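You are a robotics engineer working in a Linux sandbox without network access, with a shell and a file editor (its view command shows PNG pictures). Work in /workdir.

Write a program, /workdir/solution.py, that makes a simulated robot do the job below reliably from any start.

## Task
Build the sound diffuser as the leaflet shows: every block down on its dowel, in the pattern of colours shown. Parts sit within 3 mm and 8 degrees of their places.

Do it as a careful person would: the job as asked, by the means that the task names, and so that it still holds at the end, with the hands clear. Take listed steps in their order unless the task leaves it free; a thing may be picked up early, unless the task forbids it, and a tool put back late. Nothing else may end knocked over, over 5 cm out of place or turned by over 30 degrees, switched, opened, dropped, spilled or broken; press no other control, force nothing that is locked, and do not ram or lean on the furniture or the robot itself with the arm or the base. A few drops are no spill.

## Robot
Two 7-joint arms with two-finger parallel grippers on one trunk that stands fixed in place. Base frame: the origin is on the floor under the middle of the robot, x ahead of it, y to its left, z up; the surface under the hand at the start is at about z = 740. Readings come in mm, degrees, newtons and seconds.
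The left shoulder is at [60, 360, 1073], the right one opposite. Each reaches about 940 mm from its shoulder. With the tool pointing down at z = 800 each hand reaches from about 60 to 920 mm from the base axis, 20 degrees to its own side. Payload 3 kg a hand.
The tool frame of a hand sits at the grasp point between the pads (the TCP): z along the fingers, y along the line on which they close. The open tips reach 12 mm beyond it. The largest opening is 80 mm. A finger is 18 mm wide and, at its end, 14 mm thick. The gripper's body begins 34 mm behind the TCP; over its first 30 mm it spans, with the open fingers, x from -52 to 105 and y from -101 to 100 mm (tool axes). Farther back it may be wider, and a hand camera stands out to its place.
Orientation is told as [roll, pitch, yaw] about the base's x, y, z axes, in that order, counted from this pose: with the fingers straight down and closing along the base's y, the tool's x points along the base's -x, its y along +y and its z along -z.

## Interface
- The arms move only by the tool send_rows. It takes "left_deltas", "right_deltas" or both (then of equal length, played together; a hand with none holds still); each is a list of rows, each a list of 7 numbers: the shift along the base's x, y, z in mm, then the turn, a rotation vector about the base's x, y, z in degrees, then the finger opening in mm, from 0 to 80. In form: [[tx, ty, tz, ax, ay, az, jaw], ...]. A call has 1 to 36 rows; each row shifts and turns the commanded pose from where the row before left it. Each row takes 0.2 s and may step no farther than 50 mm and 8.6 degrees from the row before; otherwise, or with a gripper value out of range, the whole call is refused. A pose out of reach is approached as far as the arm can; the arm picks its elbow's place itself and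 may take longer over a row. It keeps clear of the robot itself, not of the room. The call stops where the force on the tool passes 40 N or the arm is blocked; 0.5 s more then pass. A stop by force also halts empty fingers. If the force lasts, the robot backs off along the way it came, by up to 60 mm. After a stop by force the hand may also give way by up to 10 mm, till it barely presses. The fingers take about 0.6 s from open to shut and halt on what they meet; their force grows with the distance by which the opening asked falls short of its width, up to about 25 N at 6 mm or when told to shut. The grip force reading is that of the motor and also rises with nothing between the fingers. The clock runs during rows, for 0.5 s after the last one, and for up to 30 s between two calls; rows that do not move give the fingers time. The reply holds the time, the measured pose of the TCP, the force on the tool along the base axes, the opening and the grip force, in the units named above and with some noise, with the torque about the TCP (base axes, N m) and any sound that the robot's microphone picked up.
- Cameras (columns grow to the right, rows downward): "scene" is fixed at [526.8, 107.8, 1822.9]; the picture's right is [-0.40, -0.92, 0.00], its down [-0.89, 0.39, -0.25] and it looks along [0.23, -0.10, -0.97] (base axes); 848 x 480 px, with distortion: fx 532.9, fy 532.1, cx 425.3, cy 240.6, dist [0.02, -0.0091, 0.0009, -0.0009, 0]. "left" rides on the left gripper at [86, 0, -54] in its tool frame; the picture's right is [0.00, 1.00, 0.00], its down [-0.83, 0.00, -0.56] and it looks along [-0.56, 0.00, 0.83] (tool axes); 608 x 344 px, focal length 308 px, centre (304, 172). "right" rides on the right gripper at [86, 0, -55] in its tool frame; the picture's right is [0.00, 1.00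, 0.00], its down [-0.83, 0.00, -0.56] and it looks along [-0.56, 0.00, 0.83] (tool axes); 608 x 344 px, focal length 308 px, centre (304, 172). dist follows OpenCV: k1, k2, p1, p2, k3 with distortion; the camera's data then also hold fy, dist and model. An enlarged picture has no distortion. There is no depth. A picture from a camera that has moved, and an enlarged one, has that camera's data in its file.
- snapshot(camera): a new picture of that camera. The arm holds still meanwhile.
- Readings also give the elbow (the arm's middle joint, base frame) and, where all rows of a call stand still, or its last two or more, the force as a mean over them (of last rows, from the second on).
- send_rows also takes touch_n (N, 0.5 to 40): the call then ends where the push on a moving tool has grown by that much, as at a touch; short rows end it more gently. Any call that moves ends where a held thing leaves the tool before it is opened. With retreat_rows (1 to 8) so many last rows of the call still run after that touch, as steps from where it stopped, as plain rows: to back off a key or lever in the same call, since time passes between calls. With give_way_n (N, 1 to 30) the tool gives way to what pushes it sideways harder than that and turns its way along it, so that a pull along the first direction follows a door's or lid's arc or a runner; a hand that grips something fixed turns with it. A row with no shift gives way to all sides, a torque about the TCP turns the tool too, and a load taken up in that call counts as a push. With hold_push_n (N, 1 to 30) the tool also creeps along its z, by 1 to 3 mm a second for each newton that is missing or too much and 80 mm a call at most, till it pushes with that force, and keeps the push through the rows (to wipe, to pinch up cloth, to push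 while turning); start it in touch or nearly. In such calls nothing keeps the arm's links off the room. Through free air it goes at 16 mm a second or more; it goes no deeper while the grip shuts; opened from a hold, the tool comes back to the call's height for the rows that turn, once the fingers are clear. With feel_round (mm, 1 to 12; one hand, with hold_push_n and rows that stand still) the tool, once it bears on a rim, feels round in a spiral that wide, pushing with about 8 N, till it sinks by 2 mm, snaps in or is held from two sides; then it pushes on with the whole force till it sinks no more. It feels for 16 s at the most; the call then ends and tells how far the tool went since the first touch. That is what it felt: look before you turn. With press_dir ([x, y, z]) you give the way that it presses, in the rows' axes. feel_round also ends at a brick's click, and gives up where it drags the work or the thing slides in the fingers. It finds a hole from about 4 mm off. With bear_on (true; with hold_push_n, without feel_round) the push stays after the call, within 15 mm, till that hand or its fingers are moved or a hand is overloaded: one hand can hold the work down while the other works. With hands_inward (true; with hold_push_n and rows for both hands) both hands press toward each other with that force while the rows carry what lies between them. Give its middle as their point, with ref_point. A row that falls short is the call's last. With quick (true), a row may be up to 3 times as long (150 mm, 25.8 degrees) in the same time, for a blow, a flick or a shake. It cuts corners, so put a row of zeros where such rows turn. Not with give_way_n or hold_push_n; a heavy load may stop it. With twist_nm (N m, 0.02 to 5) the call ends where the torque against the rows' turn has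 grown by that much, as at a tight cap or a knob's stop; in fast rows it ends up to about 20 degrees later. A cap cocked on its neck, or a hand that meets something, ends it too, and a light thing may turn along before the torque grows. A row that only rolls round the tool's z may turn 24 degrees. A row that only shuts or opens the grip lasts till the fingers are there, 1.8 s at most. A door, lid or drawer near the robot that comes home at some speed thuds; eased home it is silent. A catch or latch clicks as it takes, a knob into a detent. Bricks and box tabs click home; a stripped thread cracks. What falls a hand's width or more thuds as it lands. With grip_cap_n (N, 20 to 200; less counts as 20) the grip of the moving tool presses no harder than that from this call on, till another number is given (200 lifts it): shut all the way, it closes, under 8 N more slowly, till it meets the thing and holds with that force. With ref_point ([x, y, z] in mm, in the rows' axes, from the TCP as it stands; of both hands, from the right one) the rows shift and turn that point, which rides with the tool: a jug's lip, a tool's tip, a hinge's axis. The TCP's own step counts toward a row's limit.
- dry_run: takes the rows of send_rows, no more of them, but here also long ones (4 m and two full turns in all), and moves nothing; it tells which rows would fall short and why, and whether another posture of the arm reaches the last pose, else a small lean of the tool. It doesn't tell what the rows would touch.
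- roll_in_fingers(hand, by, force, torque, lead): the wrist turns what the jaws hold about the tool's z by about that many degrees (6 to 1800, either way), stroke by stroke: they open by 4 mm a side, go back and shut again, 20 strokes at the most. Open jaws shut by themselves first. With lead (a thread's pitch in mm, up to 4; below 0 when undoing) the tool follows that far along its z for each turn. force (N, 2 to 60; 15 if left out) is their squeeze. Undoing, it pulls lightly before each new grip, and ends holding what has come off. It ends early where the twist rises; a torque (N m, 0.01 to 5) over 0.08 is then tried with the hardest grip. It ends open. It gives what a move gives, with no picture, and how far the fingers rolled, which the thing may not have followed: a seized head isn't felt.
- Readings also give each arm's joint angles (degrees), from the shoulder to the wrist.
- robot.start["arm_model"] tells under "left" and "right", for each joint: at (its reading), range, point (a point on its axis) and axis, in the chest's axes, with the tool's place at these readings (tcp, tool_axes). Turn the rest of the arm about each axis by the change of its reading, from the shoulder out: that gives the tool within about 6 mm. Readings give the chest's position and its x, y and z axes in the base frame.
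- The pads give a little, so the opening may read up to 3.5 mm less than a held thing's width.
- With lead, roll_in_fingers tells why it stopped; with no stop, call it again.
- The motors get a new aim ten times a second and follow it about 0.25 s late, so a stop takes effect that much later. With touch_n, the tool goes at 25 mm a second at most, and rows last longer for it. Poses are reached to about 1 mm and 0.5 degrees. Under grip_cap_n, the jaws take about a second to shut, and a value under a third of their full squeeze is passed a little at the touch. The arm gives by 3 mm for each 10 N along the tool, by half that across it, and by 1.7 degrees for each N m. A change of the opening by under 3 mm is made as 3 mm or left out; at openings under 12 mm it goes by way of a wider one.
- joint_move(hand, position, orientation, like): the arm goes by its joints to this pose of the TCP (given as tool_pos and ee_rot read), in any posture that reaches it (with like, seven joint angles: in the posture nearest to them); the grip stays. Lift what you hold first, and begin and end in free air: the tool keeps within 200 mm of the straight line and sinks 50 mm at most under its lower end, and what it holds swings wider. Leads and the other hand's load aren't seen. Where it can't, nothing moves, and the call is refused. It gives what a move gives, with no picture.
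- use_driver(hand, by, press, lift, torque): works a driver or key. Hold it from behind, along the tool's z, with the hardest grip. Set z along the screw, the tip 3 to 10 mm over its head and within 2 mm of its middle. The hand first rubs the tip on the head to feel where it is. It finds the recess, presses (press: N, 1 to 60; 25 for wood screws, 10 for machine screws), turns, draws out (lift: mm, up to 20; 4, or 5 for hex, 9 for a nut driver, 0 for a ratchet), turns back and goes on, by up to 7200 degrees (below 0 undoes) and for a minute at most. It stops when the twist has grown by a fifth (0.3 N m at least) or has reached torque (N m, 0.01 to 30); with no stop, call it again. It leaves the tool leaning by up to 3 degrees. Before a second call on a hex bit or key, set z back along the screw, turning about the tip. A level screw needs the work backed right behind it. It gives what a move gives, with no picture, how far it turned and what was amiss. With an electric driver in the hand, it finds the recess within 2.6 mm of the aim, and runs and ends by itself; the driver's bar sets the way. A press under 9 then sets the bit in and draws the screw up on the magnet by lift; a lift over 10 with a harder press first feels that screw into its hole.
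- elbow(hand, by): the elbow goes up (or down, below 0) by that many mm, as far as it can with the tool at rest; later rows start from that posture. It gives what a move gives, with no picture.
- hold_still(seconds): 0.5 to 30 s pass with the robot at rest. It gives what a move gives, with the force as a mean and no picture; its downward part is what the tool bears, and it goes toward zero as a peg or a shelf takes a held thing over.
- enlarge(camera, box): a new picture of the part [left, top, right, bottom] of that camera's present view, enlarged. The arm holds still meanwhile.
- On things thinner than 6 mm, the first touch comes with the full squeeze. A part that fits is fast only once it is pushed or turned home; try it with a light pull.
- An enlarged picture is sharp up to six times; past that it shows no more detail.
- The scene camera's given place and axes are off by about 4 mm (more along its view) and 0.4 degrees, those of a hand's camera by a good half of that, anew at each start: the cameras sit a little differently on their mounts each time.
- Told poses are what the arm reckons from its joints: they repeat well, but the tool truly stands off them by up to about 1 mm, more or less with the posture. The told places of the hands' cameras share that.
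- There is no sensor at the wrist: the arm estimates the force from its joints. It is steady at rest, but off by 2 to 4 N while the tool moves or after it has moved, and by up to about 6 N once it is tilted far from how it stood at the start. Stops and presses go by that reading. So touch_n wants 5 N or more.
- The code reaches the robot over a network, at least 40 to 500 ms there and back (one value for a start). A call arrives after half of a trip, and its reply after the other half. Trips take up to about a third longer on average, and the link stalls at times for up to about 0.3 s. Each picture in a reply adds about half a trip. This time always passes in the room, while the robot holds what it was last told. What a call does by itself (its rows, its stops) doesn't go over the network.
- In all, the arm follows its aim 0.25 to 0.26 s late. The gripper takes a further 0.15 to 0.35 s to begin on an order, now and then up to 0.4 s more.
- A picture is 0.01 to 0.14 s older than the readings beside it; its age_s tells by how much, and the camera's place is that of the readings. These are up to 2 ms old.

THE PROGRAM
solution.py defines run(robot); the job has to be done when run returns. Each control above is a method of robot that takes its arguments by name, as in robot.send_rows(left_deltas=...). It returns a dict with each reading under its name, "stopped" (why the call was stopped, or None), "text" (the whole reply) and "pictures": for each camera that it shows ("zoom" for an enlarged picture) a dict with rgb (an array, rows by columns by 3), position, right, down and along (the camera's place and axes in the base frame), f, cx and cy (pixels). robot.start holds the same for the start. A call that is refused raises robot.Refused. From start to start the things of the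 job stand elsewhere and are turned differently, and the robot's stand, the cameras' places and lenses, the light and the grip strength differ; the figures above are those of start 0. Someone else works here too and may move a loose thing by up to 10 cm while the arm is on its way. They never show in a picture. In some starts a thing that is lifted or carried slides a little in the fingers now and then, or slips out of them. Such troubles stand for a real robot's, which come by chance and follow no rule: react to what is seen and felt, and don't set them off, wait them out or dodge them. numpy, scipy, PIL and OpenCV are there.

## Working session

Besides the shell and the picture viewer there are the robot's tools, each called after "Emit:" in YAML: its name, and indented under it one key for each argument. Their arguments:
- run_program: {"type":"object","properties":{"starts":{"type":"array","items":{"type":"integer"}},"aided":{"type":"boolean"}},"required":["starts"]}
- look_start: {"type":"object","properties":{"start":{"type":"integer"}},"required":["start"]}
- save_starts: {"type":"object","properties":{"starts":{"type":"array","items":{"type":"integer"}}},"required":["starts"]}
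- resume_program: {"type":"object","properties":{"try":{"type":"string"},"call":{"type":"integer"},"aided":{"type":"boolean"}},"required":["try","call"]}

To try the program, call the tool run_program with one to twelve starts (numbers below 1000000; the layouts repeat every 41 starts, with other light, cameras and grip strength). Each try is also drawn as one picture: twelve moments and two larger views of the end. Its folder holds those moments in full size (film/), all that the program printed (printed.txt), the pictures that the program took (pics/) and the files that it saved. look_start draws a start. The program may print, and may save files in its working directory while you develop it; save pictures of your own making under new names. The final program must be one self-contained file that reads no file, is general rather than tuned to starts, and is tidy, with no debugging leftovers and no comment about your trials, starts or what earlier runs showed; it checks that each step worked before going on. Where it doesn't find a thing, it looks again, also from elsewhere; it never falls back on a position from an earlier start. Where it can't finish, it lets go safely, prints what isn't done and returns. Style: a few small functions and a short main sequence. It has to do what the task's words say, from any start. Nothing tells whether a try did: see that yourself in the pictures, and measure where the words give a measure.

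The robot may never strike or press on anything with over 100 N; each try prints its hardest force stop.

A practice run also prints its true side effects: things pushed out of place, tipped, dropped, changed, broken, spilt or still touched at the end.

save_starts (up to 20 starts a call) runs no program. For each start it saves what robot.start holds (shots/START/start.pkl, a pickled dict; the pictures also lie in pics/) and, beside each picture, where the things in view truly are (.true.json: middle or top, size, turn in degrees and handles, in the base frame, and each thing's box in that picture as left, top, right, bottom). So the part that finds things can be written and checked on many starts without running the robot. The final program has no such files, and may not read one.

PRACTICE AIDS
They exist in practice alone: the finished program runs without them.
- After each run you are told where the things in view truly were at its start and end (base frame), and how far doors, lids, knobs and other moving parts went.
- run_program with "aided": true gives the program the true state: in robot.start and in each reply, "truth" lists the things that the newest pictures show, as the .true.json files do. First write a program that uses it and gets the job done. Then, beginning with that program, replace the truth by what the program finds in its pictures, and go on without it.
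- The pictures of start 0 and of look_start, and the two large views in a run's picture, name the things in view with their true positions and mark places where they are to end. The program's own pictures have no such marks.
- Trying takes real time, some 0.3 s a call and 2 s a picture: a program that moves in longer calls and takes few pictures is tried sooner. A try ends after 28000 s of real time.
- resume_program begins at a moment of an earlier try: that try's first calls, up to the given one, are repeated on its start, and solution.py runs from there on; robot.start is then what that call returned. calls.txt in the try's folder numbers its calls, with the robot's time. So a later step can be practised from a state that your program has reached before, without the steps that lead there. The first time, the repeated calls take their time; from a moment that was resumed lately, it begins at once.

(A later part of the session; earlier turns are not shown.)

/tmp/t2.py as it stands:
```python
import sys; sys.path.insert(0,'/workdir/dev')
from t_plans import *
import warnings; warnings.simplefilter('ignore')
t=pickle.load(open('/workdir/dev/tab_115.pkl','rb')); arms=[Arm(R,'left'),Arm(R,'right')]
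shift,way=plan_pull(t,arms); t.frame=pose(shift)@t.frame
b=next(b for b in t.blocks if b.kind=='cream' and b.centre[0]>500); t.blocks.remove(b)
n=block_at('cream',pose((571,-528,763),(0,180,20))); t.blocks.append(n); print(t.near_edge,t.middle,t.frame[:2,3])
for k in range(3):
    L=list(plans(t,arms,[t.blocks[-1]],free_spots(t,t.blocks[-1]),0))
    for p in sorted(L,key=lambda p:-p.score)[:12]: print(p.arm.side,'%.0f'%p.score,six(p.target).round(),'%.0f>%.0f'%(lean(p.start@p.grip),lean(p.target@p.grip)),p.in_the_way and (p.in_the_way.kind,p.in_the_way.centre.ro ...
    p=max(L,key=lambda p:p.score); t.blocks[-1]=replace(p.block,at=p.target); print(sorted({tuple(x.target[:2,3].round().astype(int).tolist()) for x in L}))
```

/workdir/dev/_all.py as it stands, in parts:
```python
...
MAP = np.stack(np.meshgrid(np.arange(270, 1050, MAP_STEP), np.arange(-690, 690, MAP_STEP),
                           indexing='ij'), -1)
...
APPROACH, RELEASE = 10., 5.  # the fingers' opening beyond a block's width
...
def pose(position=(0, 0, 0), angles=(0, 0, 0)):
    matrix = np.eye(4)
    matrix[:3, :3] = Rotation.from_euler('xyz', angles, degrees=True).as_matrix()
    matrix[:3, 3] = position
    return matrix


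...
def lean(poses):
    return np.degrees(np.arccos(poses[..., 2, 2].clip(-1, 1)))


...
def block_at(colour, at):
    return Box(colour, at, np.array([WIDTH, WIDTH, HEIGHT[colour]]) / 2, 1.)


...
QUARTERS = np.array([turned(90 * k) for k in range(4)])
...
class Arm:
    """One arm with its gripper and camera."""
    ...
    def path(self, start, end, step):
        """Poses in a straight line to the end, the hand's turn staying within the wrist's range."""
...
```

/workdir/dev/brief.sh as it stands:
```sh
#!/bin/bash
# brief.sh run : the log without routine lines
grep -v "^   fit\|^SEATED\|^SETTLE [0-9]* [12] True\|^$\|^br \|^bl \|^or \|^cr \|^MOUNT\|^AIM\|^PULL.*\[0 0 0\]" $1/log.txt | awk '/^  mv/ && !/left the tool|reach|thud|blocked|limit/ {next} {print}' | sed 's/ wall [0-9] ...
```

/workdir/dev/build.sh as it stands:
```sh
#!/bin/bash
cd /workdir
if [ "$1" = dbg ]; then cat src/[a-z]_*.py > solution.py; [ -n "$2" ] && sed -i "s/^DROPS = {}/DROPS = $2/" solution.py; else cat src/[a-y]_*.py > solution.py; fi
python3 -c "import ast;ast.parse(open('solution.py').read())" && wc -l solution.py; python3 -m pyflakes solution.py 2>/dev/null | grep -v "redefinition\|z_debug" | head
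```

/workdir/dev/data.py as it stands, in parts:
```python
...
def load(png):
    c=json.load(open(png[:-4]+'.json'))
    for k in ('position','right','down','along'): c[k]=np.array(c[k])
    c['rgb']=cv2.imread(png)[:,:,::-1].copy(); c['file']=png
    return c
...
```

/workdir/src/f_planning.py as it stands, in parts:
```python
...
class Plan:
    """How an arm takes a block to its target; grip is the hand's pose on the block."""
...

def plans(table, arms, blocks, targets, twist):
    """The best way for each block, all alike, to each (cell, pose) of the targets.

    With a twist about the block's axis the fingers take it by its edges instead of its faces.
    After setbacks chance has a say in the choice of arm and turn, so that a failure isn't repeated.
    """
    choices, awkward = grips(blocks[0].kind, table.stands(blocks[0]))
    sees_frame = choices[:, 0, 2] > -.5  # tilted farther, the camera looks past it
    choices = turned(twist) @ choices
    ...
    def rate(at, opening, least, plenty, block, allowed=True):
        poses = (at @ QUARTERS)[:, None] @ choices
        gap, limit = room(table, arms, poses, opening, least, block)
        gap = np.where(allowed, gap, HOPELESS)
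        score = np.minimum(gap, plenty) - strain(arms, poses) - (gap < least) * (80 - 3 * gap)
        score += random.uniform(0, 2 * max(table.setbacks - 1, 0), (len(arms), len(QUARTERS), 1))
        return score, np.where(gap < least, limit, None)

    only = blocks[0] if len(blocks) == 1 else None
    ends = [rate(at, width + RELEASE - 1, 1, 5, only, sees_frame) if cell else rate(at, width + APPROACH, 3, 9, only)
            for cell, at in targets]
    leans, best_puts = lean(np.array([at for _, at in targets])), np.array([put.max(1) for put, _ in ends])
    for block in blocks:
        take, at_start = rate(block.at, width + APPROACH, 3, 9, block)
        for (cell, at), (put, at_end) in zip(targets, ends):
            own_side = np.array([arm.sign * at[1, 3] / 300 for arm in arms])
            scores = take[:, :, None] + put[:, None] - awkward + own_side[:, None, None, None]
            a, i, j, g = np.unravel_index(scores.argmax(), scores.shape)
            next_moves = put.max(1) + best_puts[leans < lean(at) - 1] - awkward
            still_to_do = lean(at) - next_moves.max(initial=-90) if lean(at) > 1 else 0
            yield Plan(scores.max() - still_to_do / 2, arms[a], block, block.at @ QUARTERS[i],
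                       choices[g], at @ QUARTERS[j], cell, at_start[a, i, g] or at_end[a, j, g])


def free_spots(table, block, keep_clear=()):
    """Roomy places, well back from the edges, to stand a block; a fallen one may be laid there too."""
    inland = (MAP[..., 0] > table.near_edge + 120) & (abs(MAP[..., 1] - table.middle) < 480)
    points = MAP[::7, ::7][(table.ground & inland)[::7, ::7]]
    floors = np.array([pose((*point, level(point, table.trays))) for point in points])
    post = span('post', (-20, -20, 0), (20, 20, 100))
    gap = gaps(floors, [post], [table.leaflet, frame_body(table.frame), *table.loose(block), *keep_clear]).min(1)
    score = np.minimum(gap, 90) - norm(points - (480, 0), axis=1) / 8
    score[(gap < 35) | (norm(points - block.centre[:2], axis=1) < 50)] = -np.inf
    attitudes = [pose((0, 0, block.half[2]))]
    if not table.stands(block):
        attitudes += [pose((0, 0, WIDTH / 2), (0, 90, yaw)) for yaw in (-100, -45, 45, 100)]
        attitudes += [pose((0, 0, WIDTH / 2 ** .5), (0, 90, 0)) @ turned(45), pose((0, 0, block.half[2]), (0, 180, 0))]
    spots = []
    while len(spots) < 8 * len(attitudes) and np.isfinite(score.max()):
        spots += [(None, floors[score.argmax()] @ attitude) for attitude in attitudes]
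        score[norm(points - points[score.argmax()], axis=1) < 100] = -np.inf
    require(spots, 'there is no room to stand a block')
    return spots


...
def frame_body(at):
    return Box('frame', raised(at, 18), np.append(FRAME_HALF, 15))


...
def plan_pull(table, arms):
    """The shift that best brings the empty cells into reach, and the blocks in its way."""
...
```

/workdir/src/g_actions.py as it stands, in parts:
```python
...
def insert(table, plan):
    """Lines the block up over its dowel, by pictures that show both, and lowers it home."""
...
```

```bash
cd /workdir; python3 - <<'E'
p='src/f_planning.py'; s=open(p).read()
s=s.replace('''    leans, best_puts = lean(np.array([at for _, at in targets])), np.array([put.max(1) for put, _ in ends])
    for block in blocks:
        take, at_start = rate(block.at, width + APPROACH, 3, 9, block)
        for (cell, at), (put, at_end) in zip(targets, ends):
''','''    efforts = efforts_left(targets, np.array([put.max(1) - awkward / 2 for put, _ in ends]))
    for block in blocks:
        take, at_start = rate(block.at, width + APPROACH, 3, 9, block)
        for (cell, at), (put, at_end), effort in zip(targets, ends, efforts):
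''')
s=s.replace('''            next_moves = put.max(1) + best_puts[leans < lean(at) - 1] - awkward
            still_to_do = lean(at) - next_moves.max(initial=-90) if lean(at) > 1 else 0
            yield Plan(scores.max() - still_to_do / 2, arms[a], block, block.at @ QUARTERS[i],
''','''            yield Plan(scores.max() - effort, arms[a], block, block.at @ QUARTERS[i],
''')
s=s.replace('''def plans(table, arms, blocks, targets, twist):''','''def efforts_left(targets, scores):
    """What it takes to stand a block up from each target, given the scores [target, arm, grip] there."""
    leans, efforts = lean(np.array([at for _, at in targets])), np.zeros(len(targets))
    for k in leans.argsort():
        later = leans < leans[k] - 1
        if later.any():
            efforts[k] = 45 + (efforts[later] - (scores[k] + scores[later]).max((1, 2)).clip(-70)).min()
    return efforts


def plans(table, arms, blocks, targets, twist):''')
open(p,'w').write(s)
E
cd dev; (python3 t_far.py 0 1 > /tmp/far0.txt 2>&1 &  python3 t_far.py 1 1 > /tmp/far1.txt 2>&1; wait); cat /tmp/far0.txt /tmp/far1.txt
```

```text
101 cr [776 399] dy 288 leaf 188 90 |l or 0>0 b0 (13) |l br 12>12 b0 (17) |l or 0>0 b0 (18) |l bl 0>0 b0 (18) |l cr 0>0 b90 (-99) |l cr 0>0 b90 (-99) |r cr 0>0 b90 (-99) |r cr 24>24 b90 (-48) 36s
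101 or [807 385] dy 274 leaf 151 90 |l bl 0>0 b0 (19) |l br 12>12 b0 (17) |l or 0>0 b90 (-26) |r or 54>36 b0 (4) 20s
101 bl [876 618] dy 507 leaf 154 90 a blue block is out of reach29s
101 br [ 852 -154] dy -265 leaf 136 90 |r br 30>60 b0 (5) 5s
108 cr [ 743 -276] dy -234 leaf 212 180 |r cr 0>0 b180 (-76) |r cr 30>60 b90 (-48) |r cr 36>54 b0 (-4) 18s
108 or [960 220] dy 262 leaf 4 90 a orange block is out of reach37s
108 bl [ 972 -268] dy -226 leaf 53 90 a blue block is out of reach28s
108 br [ 988 -401] dy -359 leaf 170 90 a brown block is out of reach30s
112 cr [ 660 -132] dy -226 leaf 244 90 |r cr 0>0 b90 (-31) |l cr 60>30 b0 (2) 12s
112 or [ 827 -146] dy -240 leaf 79 90 |r br 12>12 b0 (16) |r or 0>0 b90 (-25) |l or 30>60 b0 (8) 18s
112 bl [791 596] dy 501 leaf 251 90 |l bl 30>60 b0 (1) 6s
112 br [ 819 -146] dy -241 leaf 102 90 |r br 30>60 b0 (6) 5s
118 cr [ 655 -260] dy -372 leaf 277 180 |r cr 0>0 b180 (-84) |r cr 54>36 b90 (-54) |r cr 60>30 b0 (-4) 10s
118 or [717 445] dy 332 leaf 285 180 |l or 0>0 b180 (-71) |l or 30>60 b90 (-41) |l or 30>60 b0 (5) 12s
118 bl [827 629] dy 516 leaf 345 90 |l bl 15>15 b90 (-33) |r bl 36>54 b0 (-3) 13s
118 br [ 807 -429] dy -541 leaf 229 90 |r br 0>0 b90 (-22) |r br 42>48 b0 (8) 7s
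85 cr [704 484] dy 428 leaf 261 90 |l or 0>0 b0 (17) |l cr 0>0 b90 (-32) |r cr 60>30 b0 (-1) 14s
85 or [ 802 -292] dy -348 leaf 247 90 |r br 0>0 b0 (18) |r or 0>0 b90 (-32) |r or 54>36 b0 (5) 14s
85 bl [ 973 -203] dy -259 leaf 94 90 a blue block is out of reach24s
85 br [958 325] dy 269 leaf 11 90 a brown block is out of reach25s
91 cr [701 482] dy 525 leaf 375 180 |l cr 6>6 b180 (-78) |r cr 30>60 b90 (-50) |l cr 60>30 b0 (-3) 16s
91 or [ 845 -323] dy -280 leaf 127 180 |r or 0>0 b0 (18) |r br 12>12 b0 (16) |r or 0>0 b180 (-73) |l or 60>30 b90 (-38) |r or 30>60 b0 (3) 31s
91 bl [964 343] dy 386 leaf 116 90 a blue block is out of reach32s
91 br [889  61] dy 103 leaf 39 90 a brown block is out of reach28s
106 cr [ 641 -389] dy -444 leaf 371 90 |r bl 0>0 b0 (19) |r cr 0>0 b90 (-31) |l cr 60>30 b0 (0) 11s
106 or [847 -88] dy -143 leaf 107 180 |r bl 12>12 b0 (13) |r or 30>60 b90 (-39) |l or 54>36 b0 (5) 15s
106 bl [937 541] dy 486 leaf 261 90 a blue block is out of reach28s
106 br [ 969 -343] dy -398 leaf 87 90 a brown block is out of reach31s
110 cr [ 761 -218] dy -272 leaf 187 90 |r cr 0>0 b90 (-30) |l cr 60>30 b0 (0) 11s
110 or [ 802 -201] dy -255 leaf 153 90 |r br 24>24 b0 (14) |r bl 12>12 b0 (16) |r or 30>60 b0 (1) 19s
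110 bl [ 985 -215] dy -269 leaf 90 90 a blue block is out of reach31s
110 br [1009  420] dy 366 leaf 45 90 a brown block is out of reach27s
115 cr [ 571 -528] dy -430 leaf 305 180 |r cr 0>0 b180 (-103) |r cr 0>0 b180 (-98) |r cr 0>0 b180 (-98) |r cr 0>0 b180 (-98) |r cr 0>0 b180 (-98) |r cr 0>0 b180 (-98) |r cr 0>0 b180 (-98) |r cr 0>0 b180 (-98) 44s
115 or [ 712 -239] dy -141 leaf 120 180 |r or 30>60 b90 (-58) |r or 48>42 b0 (-5) 12s
115 bl [760 304] dy 402 leaf 188 90 |l bl 12>12 b90 (-30) |r bl 36>54 b0 (8) 12s
115 br [919 260] dy 358 leaf 148 90 |l br 30>60 b0 (4) 6s
82 cr [ 685 -428] dy -390 leaf 288 90 |r cr 36>36 b90 (-48) |l cr 60>30 b0 (-1) 8s
82 or [846 177] dy 214 leaf 92 180 |l bl 0>0 b0 (19) |l or 36>54 b90 (-44) |r or 30>60 b0 (7) 17s
82 bl [ 922 -170] dy -133 leaf 15 90 a blue block is out of reach28s
82 br [974 306] dy 344 leaf 83 90 a brown block is out of reach24s
89 cr [673 246] dy 234 leaf 254 90 |l cr 0>0 b90 (-37) |l cr 60>30 b0 (1) 11s
89 or [774 269] dy 258 leaf 149 180 |l br 0>0 b0 (19) |l or 0>0 b180 (-65) |r or 36>54 b90 (-37) |r or 30>60 b0 (3) 25s
89 bl [ 975 -260] dy -271 leaf 16 90 a blue block is out of reach29s
89 br [852 396] dy 385 leaf 121 90 |l br 0>0 b90 (-23) |l br 36>54 b0 (8) 10s
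94 cr [707 376] dy 290 leaf 223 180 |l cr 18>18 b180 (-88) |l cr 54>36 b90 (-50) |l cr 60>30 b0 (0) 14s
94 or [803 497] dy 411 leaf 245 180 |l bl 0>0 b0 (14) |l or 0>0 b0 (15) |l or 0>0 b180 (-66) |r or 60>30 b90 (-40) |l or 30>60 b0 (5) 27s
94 bl [848 -24] dy -110 leaf 98 90 a blue block is out of reach29s
94 br [ 842 -154] dy -240 leaf 106 90 |rT br 33>60 b0 (2) 15s
```

```bash
cd /workdir; sed -i 's/max((1, 2)).clip(-70)).min()/max((1, 2)).clip(-200)).min()/' src/f_planning.py; cd dev; (python3 t_far.py 0 1 > /tmp/far0.txt 2>&1 &  python3 t_far.py 1 1 > /tmp/far1.txt 2>&1; wait); cat /tmp/far0.txt /tmp/far1.txt | grep -v "out of reach"; grep -c "out of reach" /tmp/far?.txt
```

```text
101 cr [776 399] dy 288 leaf 188 90 |l or 0>0 b0 (13) |l br 12>12 b0 (17) |l or 0>0 b0 (18) |l bl 0>0 b0 (18) |l cr 0>0 b90 (-138) |r cr 12>12 b0 (17) |r cr 36>54 b0 (-8) 29s
101 or [807 385] dy 274 leaf 151 90 |l bl 0>0 b0 (19) |l br 12>12 b0 (17) |l or 0>0 b90 (-26) |r or 54>36 b0 (4) 15s
101 br [ 852 -154] dy -265 leaf 136 90 |r br 30>60 b0 (5) 4s
108 cr [ 743 -276] dy -234 leaf 212 180 |r cr 0>0 b180 (-76) |r cr 30>60 b90 (-48) |r cr 36>54 b0 (-4) 12s
112 cr [ 660 -132] dy -226 leaf 244 90 |r cr 0>0 b90 (-31) |l cr 60>30 b0 (2) 9s
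112 or [ 827 -146] dy -240 leaf 79 90 |r br 12>12 b0 (16) |r or 0>0 b90 (-25) |l or 30>60 b0 (8) 15s
112 bl [791 596] dy 501 leaf 251 90 |l bl 30>60 b0 (1) 4s
112 br [ 819 -146] dy -241 leaf 102 90 |r br 30>60 b0 (6) 4s
118 cr [ 655 -260] dy -372 leaf 277 180 |r cr 0>0 b180 (-84) |r cr 54>36 b90 (-54) |r cr 60>30 b0 (-4) 7s
118 or [717 445] dy 332 leaf 285 180 |l or 0>0 b180 (-71) |l or 30>60 b90 (-41) |l or 30>60 b0 (5) 8s
118 bl [827 629] dy 516 leaf 345 90 |l bl 15>15 b90 (-33) |r bl 36>54 b0 (-3) 9s
118 br [ 807 -429] dy -541 leaf 229 90 |r br 0>0 b90 (-22) |r br 42>48 b0 (8) 5s
85 cr [704 484] dy 428 leaf 261 90 |l or 0>0 b0 (17) |l cr 0>0 b90 (-32) |r cr 60>30 b0 (-1) 10s
85 or [ 802 -292] dy -348 leaf 247 90 |r br 0>0 b0 (18) |r or 0>0 b90 (-32) |r or 54>36 b0 (5) 11s
91 cr [701 482] dy 525 leaf 375 180 |l cr 6>6 b180 (-78) |r cr 30>60 b90 (-50) |l cr 60>30 b0 (-3) 15s
91 or [ 845 -323] dy -280 leaf 127 180 |r or 0>0 b0 (18) |r br 12>12 b0 (16) |r or 0>0 b180 (-73) |l or 60>30 b90 (-38) |r or 30>60 b0 (3) 21s
106 cr [ 641 -389] dy -444 leaf 371 90 |r bl 0>0 b0 (19) |r cr 0>0 b90 (-31) |l cr 60>30 b0 (0) 13s
106 or [847 -88] dy -143 leaf 107 180 |r bl 12>12 b0 (13) |r or 30>60 b90 (-39) |l or 54>36 b0 (5) 13s
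110 cr [ 761 -218] dy -272 leaf 187 90 |r cr 0>0 b90 (-30) |l cr 60>30 b0 (0) 6s
110 or [ 802 -201] dy -255 leaf 153 90 |r br 24>24 b0 (14) |r bl 12>12 b0 (16) |r or 30>60 b0 (1) 12s
115 cr [ 571 -528] dy -430 leaf 305 180 |r cr 0>0 b180 (-233) |r cr 0>0 b180 (-228) |r cr 0>0 b180 (-228) |r cr 0>0 b180 (-228) |r cr 0>0 b180 (-228) |r cr 0>0 b180 (-228) |r cr 0>0 b180 (-228) |r cr 0>0 b180 (-228) 32s
115 or [ 712 -239] dy -141 leaf 120 180 |r or 30>60 b90 (-58) |r or 48>42 b0 (-5) 10s
115 bl [760 304] dy 402 leaf 188 90 |l bl 12>12 b90 (-30) |r bl 36>54 b0 (8) 8s
115 br [919 260] dy 358 leaf 148 90 |l br 30>60 b0 (4) 3s
82 cr [ 685 -428] dy -390 leaf 288 90 |r cr 36>36 b90 (-48) |l cr 60>30 b0 (-1) 6s
82 or [846 177] dy 214 leaf 92 180 |l bl 0>0 b0 (19) |l or 36>54 b90 (-44) |r or 30>60 b0 (7) 10s
89 cr [673 246] dy 234 leaf 254 90 |l cr 0>0 b90 (-37) |l cr 60>30 b0 (1) 8s
89 or [774 269] dy 258 leaf 149 180 |l br 0>0 b0 (19) |l or 0>0 b180 (-65) |r or 36>54 b90 (-37) |r or 30>60 b0 (3) 20s
89 br [852 396] dy 385 leaf 121 90 |l br 0>0 b90 (-23) |l br 36>54 b0 (8) 6s
94 cr [707 376] dy 290 leaf 223 180 |l cr 18>18 b180 (-88) |l cr 54>36 b90 (-50) |l cr 60>30 b0 (0) 12s
94 or [803 497] dy 411 leaf 245 180 |l bl 0>0 b0 (14) |l or 0>0 b0 (15) |l or 0>0 b180 (-66) |r or 60>30 b90 (-40) |l or 30>60 b0 (5) 22s
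94 br [ 842 -154] dy -240 leaf 106 90 |rT br 33>60 b0 (2) 12s
/tmp/far0.txt:8
/tmp/far1.txt:8
```

```bash
cd /workdir/dev; python3 /tmp/t2.py | cut -c1-200 | head -45; python3 - <<'E'
import sys; sys.path.insert(0,'/workdir/dev')
from t_plans import *
t=pickle.load(open('/workdir/dev/tab_115.pkl','rb')); arms=[Arm(R,'left'),Arm(R,'right')]
shift,way=plan_pull(t,arms); t.frame=pose(shift)@t.frame
im=cv2.cvtColor((t.ground*120).astype(np.uint8),cv2.COLOR_GRAY2BGR); im=cv2.resize(im,None,fx=2,fy=2)
def px(p): return np.int32(((p[...,:2]-MAP[0,0])/1.5)[...,::-1])
for b in t.blocks+[frame_body(t.frame),t.leaflet]+t.trays: cv2.polylines(im,[cv2.convexHull(px(b.corners))],True,(0,255,255))
b=block_at('cream',pose((571,-528,763),(0,180,20)))
for _,at in free_spots(t,b): cv2.circle(im,tuple(px(at[:3,3]).tolist()),4,(0,0,255),-1)
cv2.imwrite('/workdir/view/a.png',im[::-1,::-1])
E
```

```text
270.0 -98.24998474121094 [560.39 -71.7 ]
right -232 [ 585. -249.  755.  180.    0.  -90.] 0>0 None
right -233 [ 753. -228.  755. -180.    0.   90.] 0>0 None
right -233 [669.  45. 755. 180.   0. -90.] 0>0 None
right -233 [396. 150. 755. 180.   0. -90.] 0>0 None
right -235 [ 396. -186.  755.  180.    0.  -90.] 0>0 None
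right -239 [774.  45. 755. 180.   0. -90.] 18>18 None
right -4127 [396. 150. 755.   0.   0.   0.] 126>54 ('table', array([750.,   0., 715.]))
right -4127 [ 753. -228.  755.    0.    0.   90.] 126>54 ('table', array([750.,   0., 715.]))
right -4128 [ 396. -186.  755.    0.    0.    0.] 126>54 ('table', array([750.,   0., 715.]))
right -4130 [ 753. -228.  760.  -80.  -90.    0.] 72>18 ('table', array([750.,   0., 715.]))
right -4132 [ 396. -186.  760. -100.   90.    0.] 66>24 ('table', array([750.,   0., 715.]))
right -4134 [396. 150. 760.  80. -90.   0.] 90>0 ('table', array([750.,   0., 715.]))
[(396, -186), (396, 150), (543, 171), (585, -249), (669, 45), (753, -228), (774, 45), (963, 171)]
right -228 [ 753. -228.  755. -180.    0.   90.] 0>0 None
right -228 [669.  45. 755. 180.   0. -90.] 0>0 None
right -228 [396. 150. 755. 180.   0. -90.] 0>0 None
right -228 [ 501. -207.  755.  180.    0.  -90.] 0>0 None
right -229 [ 396. -186.  755.  180.    0.  -90.] 0>0 None
left -230 [543. 171. 763. 180.   0. 180.] 6>6 None
right -235 [774.  45. 755. 180.   0. -90.] 24>24 None
right -4127 [396. 150. 755.   0.   0.   0.] 126>54 ('table', array([750.,   0., 715.]))
right -4127 [ 753. -228.  755.    0.    0.   90.] 126>54 ('table', array([750.,   0., 715.]))
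right -4128 [ 501. -207.  755.    0.    0.    0.] 126>54 ('table', array([750.,   0., 715.]))
right -4128 [ 396. -186.  755.    0.    0.    0.] 126>54 ('table', array([750.,   0., 715.]))
right -4130 [396. 150. 760. 100.  90.   0.] 30>60 ('table', array([750.,   0., 715.]))
[(396, -186), (396, 150), (501, -207), (543, 171), (669, 45), (753, -228), (774, 45), (963, 171)]
right -228 [ 585. -249.  755.  180.    0.  -90.] 0>0 None
right -228 [ 459. -564.  755.  180.    0.  180.] 0>0 None
right -228 [669.  45. 755. 180.   0. -90.] 0>0 None
right -229 [396. 150. 755. 180.   0. -90.] 0>0 None
right -230 [ 396. -186.  755.  180.    0.  180.] 18>18 None
right -238 [ 774.   45.  755. -180.    0.   90.] 36>36 None
right -4122 [ 396. -186.  755.    0.    0.  180.] 54>126 ('table', array([750.,   0., 715.]))
right -4123 [ 459. -564.  755.    0.    0.   90.] 54>126 ('table', array([750.,   0., 715.]))
right -4127 [ 585. -249.  755.    0.    0.  -90.] 54>126 ('table', array([750.,   0., 715.]))
right -4127 [396. 150. 760. 100.  90.   0.] 42>48 ('table', array([750.,   0., 715.]))
right -4129 [396. 150. 760.  45.  90.   0.] 36>54 ('table', array([750.,   0., 715.]))
right -4131 [ 396. -186.  760. -100.   90.    0.] 36>54 ('table', array([750.,   0., 715.]))
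[(396, -186), (396, 150), (459, -564), (543, 171), (585, -249), (669, 45), (774, 45), (963, 171)]
```

View /workdir/view/a.png

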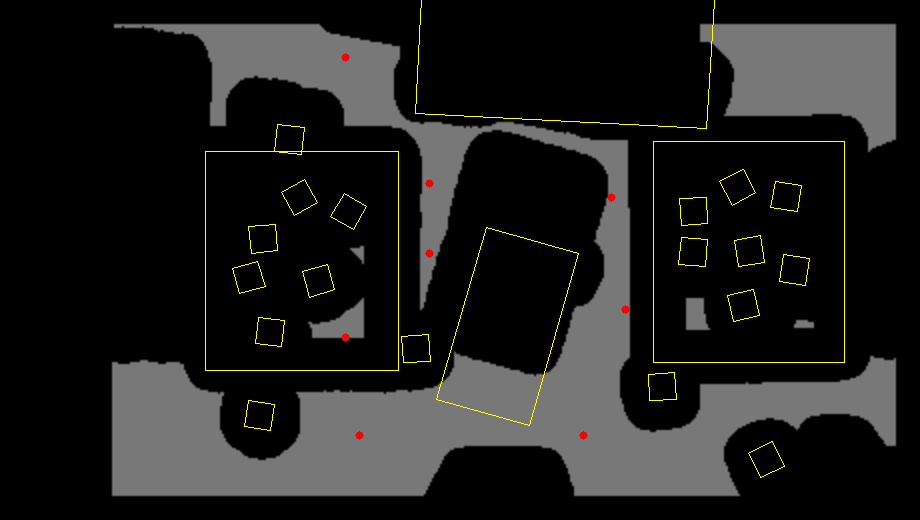

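```bash
cd /workdir; sed -i 's/while len(spots) < 8 \* len(attitudes)/while len(spots) < (8 + table.setbacks) * len(attitudes)/' src/f_planning.py; cd dev; (python3 t_right.py 0 1 > /tmp/r0.txt 2>&1 &  python3 t_right.py 1 1 > /tmp/r1.txt 2>&1; wait); cat /tmp/r0.txt /tmp/r1.txt | cut -c1-170; cat t_plans.py
```

```text
101 cr [574 303] 90 |r cr 36>54 b0 (-9) 6s
101 or [669 267] 90 |l or 0>0 b90 (-25) |l or 30>60 b0 (8) 11s
101 bl [769 502] 90 |l bl 12>12 b90 (-25) |l bl 48>42 b0 (8) 10s
101 br [834 411] 90 |l br 6>6 b90 (-25) |l br 36>54 b0 (7) 6s
108 cr [547 330] 180 |l cr 0>0 b180 (-77) |r cr 30>60 b90 (-50) |r cr 60>30 b0 (-1) 10s
108 or [ 697 -134] 90 |r or 0>0 b90 (-23) |l or 30>60 b0 (7) 9s
108 bl [ 809 -308] 90 |r bl 36>54 b0 (3) 3s
108 br [ 834 -330] 90 |r br 30>60 b0 (5) 3s
112 cr [639 312] 90 |l cr 0>0 b90 (-31) |l cr 36>54 b0 (1) 7s
112 or [631 395] 90 |l or 0>0 b90 (-23) |l or 30>60 b0 (8) 8s
112 bl [722 435] 90 |l bl 0>0 b90 (-22) |l bl 36>54 b0 (6) 6s
112 br [ 659 -121] 90 |r br 0>0 b90 (-23) |l br 48>42 b0 (8) 8s
118 cr [575 268] 90 |l cr 12>12 b0 (18) |l cr 0>0 b90 (-32) |r cr 60>30 b0 (-2) 8s
118 or [562 358] 90 |l or 0>0 b90 (-23) |l or 30>60 b0 (6) 9s
118 bl [775 437] 90 |l br 0>0 b0 (19) |l bl 30>30 b90 (-43) |l bl 30>60 b0 (2) 10s
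118 br [660 -34] 90 |l br 30>60 b0 (-4) 3s
85 cr [693 420] 90 |l cr 0>0 b90 (-31) |l cr 60>30 b0 (1) 6s
85 or [751 398] 90 |l or 0>0 b0 (19) |l bl 0>0 b0 (18) |l or 30>60 b0 (-7) 10s
85 bl [ 641 -257] 90 |r bl 30>60 b0 (-10) 3s
85 br [ 775 -263] 90 |r br 0>0 b90 (-22) |r br 36>54 b0 (8) 7s
91 cr [700 243] 90 |l cr 0>0 b90 (-31) |r cr 36>54 b0 (0) 7s
91 or [ 701 -170] 90 |r or 0>0 b90 (-30) |r or 54>36 b0 (7) 8s
91 bl [ 773 -177] 90 |r bl 0>0 b90 (-22) |l bl 48>42 b0 (9) 7s
91 br [ 826 -316] 90 |r br 18>18 b90 (-32) |r br 30>60 b0 (4) 7s
106 cr [672 420] 90 |l cr 12>12 b90 (-33) |l cr 60>30 b0 (0) 9s
106 or [667 452] 180 |l or 30>60 b90 (-38) |r or 48>42 b0 (5) 12s
106 bl [864 422] 90 |l br 12>12 b0 (16) |l bl 6>6 b90 (-31) |r bl 42>48 b0 (4) 11s
106 br [879 333] 90 |lT br 33>60 b0 (3) 11s
110 cr [441 252] 90 |r cr 36>54 b0 (-5) 4s
110 or [645 174] 90 |l or 30>60 b0 (1) 4s
110 bl [712 190] 90 |l bl 0>0 b90 (-25) |l bl 48>42 b0 (8) 7s
110 br [665 195] 90 |l br 0>0 b90 (-25) |l br 48>42 b0 (8) 7s
115 cr [448 274] 90 |l cr 12>12 b90 (-30) |l cr 60>30 b0 (-1) 7s
115 or [620  30] 180 |l or 42>48 b90 (-41) |l or 54>36 b0 (4) 8s
115 bl [ 534 -221] 90 |l bl 42>48 b0 (6) 3s
115 br [ 764 -475] 90 |r br 0>0 b90 (-23) |r br 30>60 b0 (8) 8s
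82 cr [ 639 -346] 90 |r cr 18>18 b90 (-39) |l cr 60>30 b0 (-1) 8s
82 or [ 549 -512] 90 |r or 48>42 b0 (1) 4s
82 bl [ 736 -121] 90 |r bl 0>0 b90 (-30) |r bl 48>42 b0 (8) 6s
82 br [ 776 -304] 90 |r br 30>60 b0 (6) 3s
89 cr [ 434 -146] 90 |r cr 12>12 b90 (-31) |r cr 36>54 b0 (0) 7s
89 or [ 650 -333] 90 |r or 12>12 b90 (-29) |r or 54>36 b0 (7) 7s
89 bl [ 686 -351] 90 |r bl 0>0 b90 (-21) |r bl 42>48 b0 (8) 6s
89 br [ 788 -318] 90 |r br 0>0 b90 (-22) |r br 36>54 b0 (8) 6s
94 cr [699 437] 90 |l cr 36>54 b0 (-8) 4s
94 or [731 484] 90 |l or 30>60 b0 (5) 4s
94 bl [746 351] 90 |l bl 54>36 b0 (-3) 4s
94 br [844 397] 90 |l br 0>0 b90 (-22) |r br 42>48 b0 (8) 7s
from env import *
class R: 
    start={s+k:v for s in ('left','right') for k,v in (('_tool_pos',[500,0,1000]),('_ee_rot',[0,0,0]))}
def six(m): return np.r_[m[:3,3], angles_of(m)]
def table_of(run):
    V=views_of(run); t=Table(); nominal=pose((-85.68,0,54.31),(145.78,0,90)); P=pics(run); c=P[6]
    v=View(c,camera_pose(c),camera_pose(c)@inv(nominal),80,table_grey(P[3]['rgb']))
    m,t.pattern,q,paper=find_panel(v); t.leaflet=leaflet_box(v,q,paper)
    t.trays=find_trays(V); t.middle=np.mean([x.centre[1] for x in t.trays]); t.frame=find_frame(V,{}); t.ground=find_ground(V)
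    t.blocks=find_standing(V,dict(cream=5,orange=5,blue=4,brown=4),t.trays,[t.leaflet,frame_body(t.frame)])
    return t
if __name__=='__main__':
  for run in RUNS:
    f=f'/workdir/dev/tab_{start_of(run)}.pkl'
    if not os.path.exists(f): pickle.dump(table_of(run),open(f,'wb'))
    t=pickle.load(open(f,'rb')); arms=[Arm(R,'left'),Arm(R,'right')]; t0=time.time()
    def do(p):
        t.blocks.remove(p.block)
        if p.cell is None: t.blocks.append(replace(p.block,at=p.target))
        else: t.placed[p.cell]=p.block.kind
        g=six(p.grip); print(('%s%s'%(p.arm.side[0].upper(),p.block.kind[:2]))+('*' if p.cell is None else '')+('/%.0f'%g[4] if abs(g[4])>1 else '')+('x%.0f'%g[0] if abs(g[0])>1 else '')+'(%.0f)'%p.score,end=' ')
    shift,way=plan_pull(t,arms); print(start_of(run),len(t.blocks),'mid %.0f'%t.middle,t.frame[:2,3].round(),shift,len(way),end=' ')
    lane=[frame_body(at) for at in along(t.frame,shift)]
    for b in way:
        while b in t.blocks: do(best_plan(t,arms,[b],free_spots(t,b,lane),lane))
    if shift.any():
        a,g=plan_rim_grip(t,arms,shift); print('grip',a and (a.side,g[:2,3]))
        if a: t.frame=pose(shift)@t.frame
    for _ in range(30):
        if not t.empty_cells(): break
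        try: do(next_plan(t,arms))
        except Setback as e: print(e); break
    print('%.0fs'%(time.time()-t0))
```

```bash
cd /workdir; dev/build.sh dbg '{2:1.0,5:0.9,9:1.0,13:0.85,16:1.0,20:1.0}'; grep -n "^DROPS" solution.py
```

```text
1536 solution.py
1421:DROPS = {2:1.0,5:0.9,9:1.0,13:0.85,16:1.0,20:1.0}
```

Emit:
run_program:
  starts: [11,12,22,23]

```text
start 11: the program ran to its end; ended at 2594 s after 1014 calls; force stops 0; side effects: none; picture: runs/024_start11/film.png
truly, at the start (base frame, mm): diffuser frame middle [688.0, -112.0, 755.0], turned 1.0 degrees; cream block middle [614.0, 133.0, 763.0], turned -22.0 degrees; orange block middle [602.0, -488.0, 775.0], turned 99.0 degrees; cream block middle [614.0, 213.0, 763.0], turned 170.0 degrees; blue block middle [778.0, 319.0, 788.0], turned -15.0 degrees; brown block middle [677.0, 251.0, 800.0], turned 24.0 degrees; orange block middle [714.0, -328.0, 775.0], turned -92.0 degrees; orange block middle [743.0, 252.0, 775.0], turned -23.0 degrees; brown block middle [848.0, -425.0, 800.0], turned -96.0 degrees; blue block middle [791.0, -350.0, 788.0], turned -30.0 degrees; cream block middle [591.0, -315.0, 763.0], turned 31.0 degrees; orange block middle [692.0, 315.0, 775.0], turned 73.0 degrees; blue block middle [691.0, -514.0, 788.0], turned -106.0 degrees; blue block middle [687.0, 165.0, 788.0], turned -2.0 degrees; cream block middle [401.0, 307.0, 755.0], turned -40.0 degrees; brown block middle [775.0, -467.0, 800.0], turned -171.0 degrees
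truly, at the end (base frame, mm): diffuser frame middle [574.0, -44.0, 755.0], turned -1.0 degrees; cream block middle [552.0, -97.0, 770.0], turned -2.0 degrees; orange block middle [676.0, -99.0, 782.0], turned 179.0 degrees; cream block middle [470.0, -96.0, 770.0], turned -1.0 degrees; blue block middle [594.0, -98.0, 795.0], turned -90.0 degrees; brown block middle [636.0, -16.0, 807.0], turned -1.0 degrees; orange block middle [471.0, -55.0, 782.0], turned 0.0 degrees; orange block middle [595.0, -15.0, 782.0], turned 89.0 degrees; brown block middle [635.0, -99.0, 807.0], turned -91.0 degrees; blue block middle [677.0, -57.0, 795.0], turned 89.0 degrees; cream block middle [594.0, -56.0, 770.0], turned 88.0 degrees; orange block middle [511.0, -97.0, 782.0], turned -1.0 degrees; blue block middle [553.0, -56.0, 795.0], turned -91.0 degrees; blue block middle [471.0, -13.0, 795.0], turned -1.0 degrees; cream block middle [512.0, -14.0, 770.0], turned -94.0 degrees; brown block middle [512.0, -56.0, 807.0], turned -1.0 degrees
30 Setback: the frame is not where it was.
86 Setback: the right arm stopped in row 4 (right hand): the held thing left the tool; the commanded pose is now 
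159 Setback: a cream block slipped out.
278 Setback: a orange block slipped out.
334 Setback: the left arm stopped in row 6 (left hand): the held thing left the tool; the commanded pose is now th
395 Setback: the right arm stopped in row 14 (right hand): the held thing left the tool; the commanded pose is now
527 Setback: a orange block slipped out.
596 Setback: the left arm stopped in row 4 (left hand): the held thing left the tool; the commanded pose is now th
691 Setback: a blue block slipped out.
811 Setback: a brown block slipped out.
876 Setback: the left arm stopped in row 4 (left hand): the held thing left the tool; the commanded pose is now th
1014 wall 171 cpu 611 j -103..66 -17..79 -60..120 40..168 -43..50 2..120 -188..90

start 12: the program ran to its end; ended at 3280 s after 1271 calls; force stops 0; side effects: none; picture: runs/024_start12/film.png
truly, at the start (base frame, mm): diffuser frame middle [732.0, 83.0, 755.0], turned -90.0 degrees; cream block middle [667.0, 463.0, 763.0], turned -126.0 degrees; orange block middle [574.0, -323.0, 767.0], turned -48.0 degrees; cream block middle [643.0, 306.0, 763.0], turned 140.0 degrees; blue block middle [839.0, 457.0, 788.0], turned 152.0 degrees; brown block middle [862.0, 393.0, 800.0], turned -96.0 degrees; orange block middle [723.0, -125.0, 775.0], turned -119.0 degrees; orange block middle [767.0, 378.0, 775.0], turned 53.0 degrees; brown block middle [856.0, -219.0, 800.0], turned -85.0 degrees; blue block middle [871.0, -137.0, 788.0], turned 28.0 degrees; cream block middle [562.0, -16.0, 755.0], turned 109.0 degrees; orange block middle [762.0, 464.0, 775.0], turned -141.0 degrees; blue block middle [759.0, -329.0, 788.0], turned 150.0 degrees; blue block middle [741.0, 286.0, 788.0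], turned -177.0 degrees; cream block middle [559.0, 288.0, 755.0], turned 99.0 degrees; brown block middle [842.0, -306.0, 800.0], turned -173.0 degrees
truly, at the end (base frame, mm): diffuser frame middle [689.0, 83.0, 755.0], turned -90.0 degrees; cream block middle [636.0, 186.0, 770.0], turned 180.0 degrees; orange block middle [676.0, 22.0, 782.0], turned -1.0 degrees; cream block middle [635.0, 104.0, 770.0], turned 0.0 degrees; blue block middle [676.0, 104.0, 795.0], turned 90.0 degrees; brown block middle [718.0, 104.0, 807.0], turned 0.0 degrees; orange block middle [635.0, -20.0, 782.0], turned -90.0 degrees; orange block middle [677.0, 187.0, 782.0], turned 0.0 degrees; brown block middle [635.0, 22.0, 807.0], turned 0.0 degrees; blue block middle [718.0, 186.0, 795.0], turned 0.0 degrees; cream block middle [717.0, -20.0, 770.0], turned -90.0 degrees; orange block middle [636.0, 145.0, 782.0], turned -180.0 degrees; blue block middle [676.0, -20.0, 795.0], turned 90.0 degrees; blue block middle [635.0, 63.0, 795.0], turned -1.0 degrees; cream block middle [718.0, 145.0, 770.0], turned 0.0 degrees; brown block middle [718.0, 21.0, 807.0], turned -90.0 degrees
61 Setback: a cream block slipped out.
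188 Setback: a cream block slipped out.
298 Setback: a orange block slipped out.
390 Setback: a blue block slipped out.
450 Setback: the right arm stopped in row 8 (right hand): the held thing left the tool; the commanded pose is now 
495 Setback: the right arm stopped in row 20 (right hand): the held thing left the tool; the commanded pose is now
568 Setback: a blue block slipped out.
654 Setback: the right arm stopped in row 22 (right hand): the held thing left the tool; the commanded pose is now
714 Setback: a blue block is not where it was.
749 Setback: a blue block is not where it was.
784 Setback: a blue block is not where it was.
819 Setback: a blue block is not where it was.
859 Setback: the right arm stopped in row 4 (right hand): the held thing left the tool; the commanded pose is now 
923 Setback: the right arm stopped in row 4 (right hand): the held thing left the tool; the commanded pose is now 
1053 Setback: a brown block slipped out.
1184 Setback: the left arm stopped in row 6 (left hand): the held thing left the tool; the commanded pose is now th
1271 wall 293 cpu 811 j -105..68 -21..77 -49..122 43..169 -77..74 -8..122 -188..96

start 22: the program ran to its end; ended at 2020 s after 775 calls; force stops 0; side effects: none; picture: runs/024_start22/film.png
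truly, at the start (base frame, mm): diffuser frame middle [724.0, 89.0, 755.0], turned -9.0 degrees; cream block middle [642.0, 488.0, 763.0], turned -79.0 degrees; orange block middle [676.0, -321.0, 775.0], turned -24.0 degrees; cream block middle [634.0, 336.0, 763.0], turned -131.0 degrees; blue block middle [798.0, 484.0, 788.0], turned -82.0 degrees; brown block middle [803.0, 404.0, 800.0], turned 93.0 degrees; orange block middle [738.0, -125.0, 775.0], turned -89.0 degrees; orange block middle [723.0, 432.0, 775.0], turned -56.0 degrees; brown block middle [811.0, -208.0, 800.0], turned -145.0 degrees; blue block middle [814.0, -124.0, 788.0], turned 123.0 degrees; cream block middle [679.0, -136.0, 763.0], turned -178.0 degrees; orange block middle [740.0, 500.0, 775.0], turned -91.0 degrees; blue block middle [749.0, -293.0, 788.0], turned -82.0 degrees; blue block middle [784.0, 314.0, 788.0], turned 68.0 degrees; cream block middle [635.0, 411.0, 763.0], turned -31.0 degrees; brown block middle [857.0, -290.0, 800.0], turned 131.0 degrees
truly, at the end (base frame, mm): diffuser frame middle [588.0, 66.0, 755.0], turned -8.0 degrees; cream block middle [607.0, 51.0, 770.0], turned 173.0 degrees; orange block middle [484.0, 70.0, 782.0], turned -7.0 degrees; cream block middle [694.0, 81.0, 770.0], turned -97.0 degrees; blue block middle [490.0, 110.0, 795.0], turned -98.0 degrees; brown block middle [572.0, 98.0, 807.0], turned -8.0 degrees; orange block middle [682.0, -1.0, 782.0], turned -8.0 degrees; orange block middle [612.0, 92.0, 782.0], turned -97.0 degrees; brown block middle [641.0, 5.0, 807.0], turned 172.0 degrees; blue block middle [688.0, 40.0, 795.0], turned 82.0 degrees; cream block middle [560.0, 16.0, 770.0], turned -97.0 degrees; orange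 block middle [647.0, 45.0, 782.0], turned -98.0 degrees; blue block middle [566.0, 58.0, 795.0], turned -7.0 degrees; blue block middle [600.0, 11.0, 795.0], turned 172.0 degrees; cream block middle [531.0, 104.0, 770.0], turned -98.0 degrees; brown block middle [525.0, 63.0, 807.0], turned -98.0 degrees
60 Setback: a cream block slipped out.
220 Setback: a cream block slipped out.
300 Setback: a cream block is not where it was.
388 Setback: a orange block slipped out.
514 Setback: a blue block slipped out.
616 Setback: a blue block slipped out.
709 Setback: a brown block slipped out.
775 wall 289 cpu 451 j -53..88 -11..69 -48..55 51..160 -40..35 9..120 -190..88

start 23: the program ran to its end; ended at 2362 s after 833 calls; force stops 0; side effects: none; picture: runs/024_start23/film.png
truly, at the start (base frame, mm): diffuser frame middle [708.0, 52.0, 755.0], turned 102.0 degrees; cream block middle [508.0, 358.0, 755.0], turned -112.0 degrees; orange block middle [589.0, -370.0, 775.0], turned 174.0 degrees; cream block middle [590.0, 279.0, 763.0], turned 36.0 degrees; blue block middle [793.0, 469.0, 788.0], turned -80.0 degrees; brown block middle [823.0, 384.0, 800.0], turned -111.0 degrees; orange block middle [730.0, -197.0, 775.0], turned -45.0 degrees; orange block middle [716.0, 405.0, 775.0], turned -168.0 degrees; brown block middle [774.0, -266.0, 800.0], turned 149.0 degrees; blue block middle [827.0, -180.0, 788.0], turned -37.0 degrees; cream block middle [655.0, -196.0, 763.0], turned -24.0 degrees; orange block middle [727.0, 475.0, 775.0], turned 116.0 degrees; blue block middle [712.0, -364.0, 788.0], turned 129.0 degrees; blue block middle [700.0, 299.0, 788.0], turned -91.0 degrees; cream block middle [582.0, 461.0, 763.0], turned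 -99.0 degrees; brown block middle [808.0, -349.0, 800.0], turned -87.0 degrees
truly, at the end (base frame, mm): diffuser frame middle [604.0, 39.0, 755.0], turned 102.0 degrees; cream block middle [660.0, 29.0, 770.0], turned -79.0 degrees; orange block middle [637.0, -60.0, 782.0], turned -168.0 degrees; cream block middle [612.0, 61.0, 770.0], turned -79.0 degrees; blue block middle [597.0, -68.0, 795.0], turned -168.0 degrees; brown block middle [563.0, 93.0, 807.0], turned 12.0 degrees; orange block middle [669.0, -11.0, 782.0], turned 102.0 degrees; orange block middle [571.0, 53.0, 782.0], turned -168.0 degrees; brown block middle [580.0, 12.0, 807.0], turned 102.0 degrees; blue block middle [595.0, 142.0, 795.0], turned 12.0 degrees; cream block middle [677.0, -52.0, 770.0], turned 102.0 degrees; orange block middle [635.0, 151.0, 782.0], turned 12.0 degrees; blue block middle [652.0, 70.0, 795.0], turned -78.0 degrees; blue block middle [620.0, 21.0, 795.0], turned -168.0 degrees; cream block middle [555.0, 134.0, 770.0], turned -171.0 degrees; brown block middle [629.0, -19.0, 807.0], turned 12.0 degrees
41 Setback: a cream block is not where it was.
100 Setback: a cream block slipped out.
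173 Setback: the left arm stopped in row 10 (left hand): the held thing left the tool; the commanded pose is now t
289 Setback: the left arm stopped in row 4 (left hand): the held thing left the tool; the commanded pose is now th
403 Setback: the left arm stopped in row 6 (left hand): the held thing left the tool; the commanded pose is now th
510 Setback: a blue block slipped out.
556 Setback: the right arm stopped in row 3 (right hand): the held thing left the tool; the commanded pose is now 
680 Setback: a brown block slipped out.
833 wall 260 cpu 485 j -58..98 -19..68 -42..64 52..165 -50..61 10..119 -184..95
```

```bash
cd /workdir; dev/brief.sh runs/024_start12 170 | awk '/^## 654/,/^## 923/' | head -120
```

```text
## 654 Setback: the right arm the held thing left the tool; the commanded pose is now the measured one.
ELBOW 661 left [265.1, 301.0, 1319.9] [262.0, 317.0, 1326.1] 0.6 79.6
FRAME [675.87 82.73 -90.24] 0.80
STRAY 687 blue [ 477 -393 752.] 5 bl 0.91 [ 476 -400]; ([ 476  -400  760  90  -0  -172.]), 'lean 90', 'hole 0.00 -0.11') 5s
SURVEY 687 6 12
PLAN 687 right blue [ 476 -400 760.] -> None [ 543 -186 780.] lean 90>0 grip [-6 31 0.] 42>48 score 6.3
STRAY 712 blue [ 543 -186 780.] 6 bl 0.92 [ 544 -186]; ([ 544  -186  780  180  0  0.]), 'lean 180', 'hole 2.74 0.00') 8s
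PLAN 712 right blue [ 544 -186 780.] -> None [ 648 -270 768.] lean 180>90 grip [ 6 -31 180.] 48>42 score -29.2
## 714 Setback: a blue block is not where it was.
FRAME [675.92 82.85 -90.34] 0.82
STRAY 746 blue [ 540 -186 752.] 6 bl 0.93 [ 544 -186]; ([ 544  -186  779  180  0  -0.]), 'lean 180', 'hole 2.74 0.00') 8s
SURVEY 746 6 12
PLAN 746 right blue [ 544 -186 779.] -> None [ 648 -270 768.] lean 180>90 grip [ 6 -31 180.] 48>42 score -24.1
ELBOW 747 right [313.0, -357.0, 1280.1] [307.1, -335.0, 1285.0] 0.6 49.8
## 749 Setback: a blue block is not where it was.
FRAME [675.71 82.81 -90.23] 0.81
STRAY 781 blue [ 540 -186 752.] 6 bl 0.89 [ 544 -186]; ([ 544  -186  779  180  0  -91.]), 'lean 180', 'hole 2.72 0.00') 11s
SURVEY 781 6 12
PLAN 781 right blue [ 544 -186 779.] -> None [480 3 760.] lean 180>90 grip [ 6 -31 180.] 48>42 score -11.0
ELBOW 782 right [312.1, -359.8, 1280.1] [306.1, -335.9, 1286.1] 0.6 49.8
## 784 Setback: a blue block is not where it was.
FRAME [675.71 82.61 -90.32] 0.82
STRAY 816 blue [ 540 -186 752.] 6 bl 0.92 [ 544 -186]; ([ 544  -186  779  -180  0  -0.]), 'lean 180', 'hole 2.74 0.00') 10s
SURVEY 816 6 12
PLAN 816 right blue [ 544 -186 779.] -> None [ 648 -270 768.] lean 180>90 grip [ 6 -31 180.] 48>42 score -11.7
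ELBOW 817 right [315.1, -365.1, 1278.1] [310.9, -350.1, 1282.0] 0.2 49.8
## 819 Setback: a blue block is not where it was.
FRAME [675.72 82.75 -90.33] 0.80
STRAY 852 blue [ 540 -186 752.] 6 bl 0.84 [ 544 -186]; ([ 544  -186  779  180  0  -91.]), 'lean 180', 'hole 2.74 0.00') 15s
SURVEY 852 6 12
PLAN 852 right blue [ 544 -186 779.] -> None [ 480 -102 760.] lean 180>90 grip [ -6 -31 180.] 60>30 score 0.5
 mv 859 r t2273 [ 545.2 -181.1 894.9 -0.3 59.3 89.5] err [ 59.3 -48.4 -66.6] F [2.0, 0.8, -2.2] w 4.2 the held thing left the tool; the comma 
## 859 Setback: the right arm the held thing left the tool; the commanded pose is now the measured one.
FRAME [675.69 82.64 -90.28] 0.83
STRAY 892 blue [ 540 -177 752.] 6 bl 0.90 [ 545 -183]; ([ 545  -183  779  -180  0  1.]), 'lean 180', 'hole 2.77 0.00') 8s
SURVEY 892 6 12
PLAN 892 right blue [ 545 -183 779.] -> None [ 543 -291 760.] lean 180>90 grip [ -6 -31 180.] 60>30 score 3.3
STRAY 916 blue [ 543 -291 760.] 6 bl 0.94 [ 543 -292]; ([ 543  -292  759  -90  0  10.]), 'lean 90', 'hole 0.09 0.00') 7s
PLAN 916 right blue [ 543 -292 759.] -> None [ 648 -270 788.] lean 90>0 grip [-6 31 0.] 48>42 score 23.0
 mv 923 r t2452 [ 537.7 -262.3 865.3 0.4 47.8 100.9] err [-116 7.5 -97.7] F [1.3, 2.0, 0.1] w 0.0 the held thing left the tool; the comma 
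## 923 Setback: the right arm the held thing left the tool; the commanded pose is now the measured one.
```

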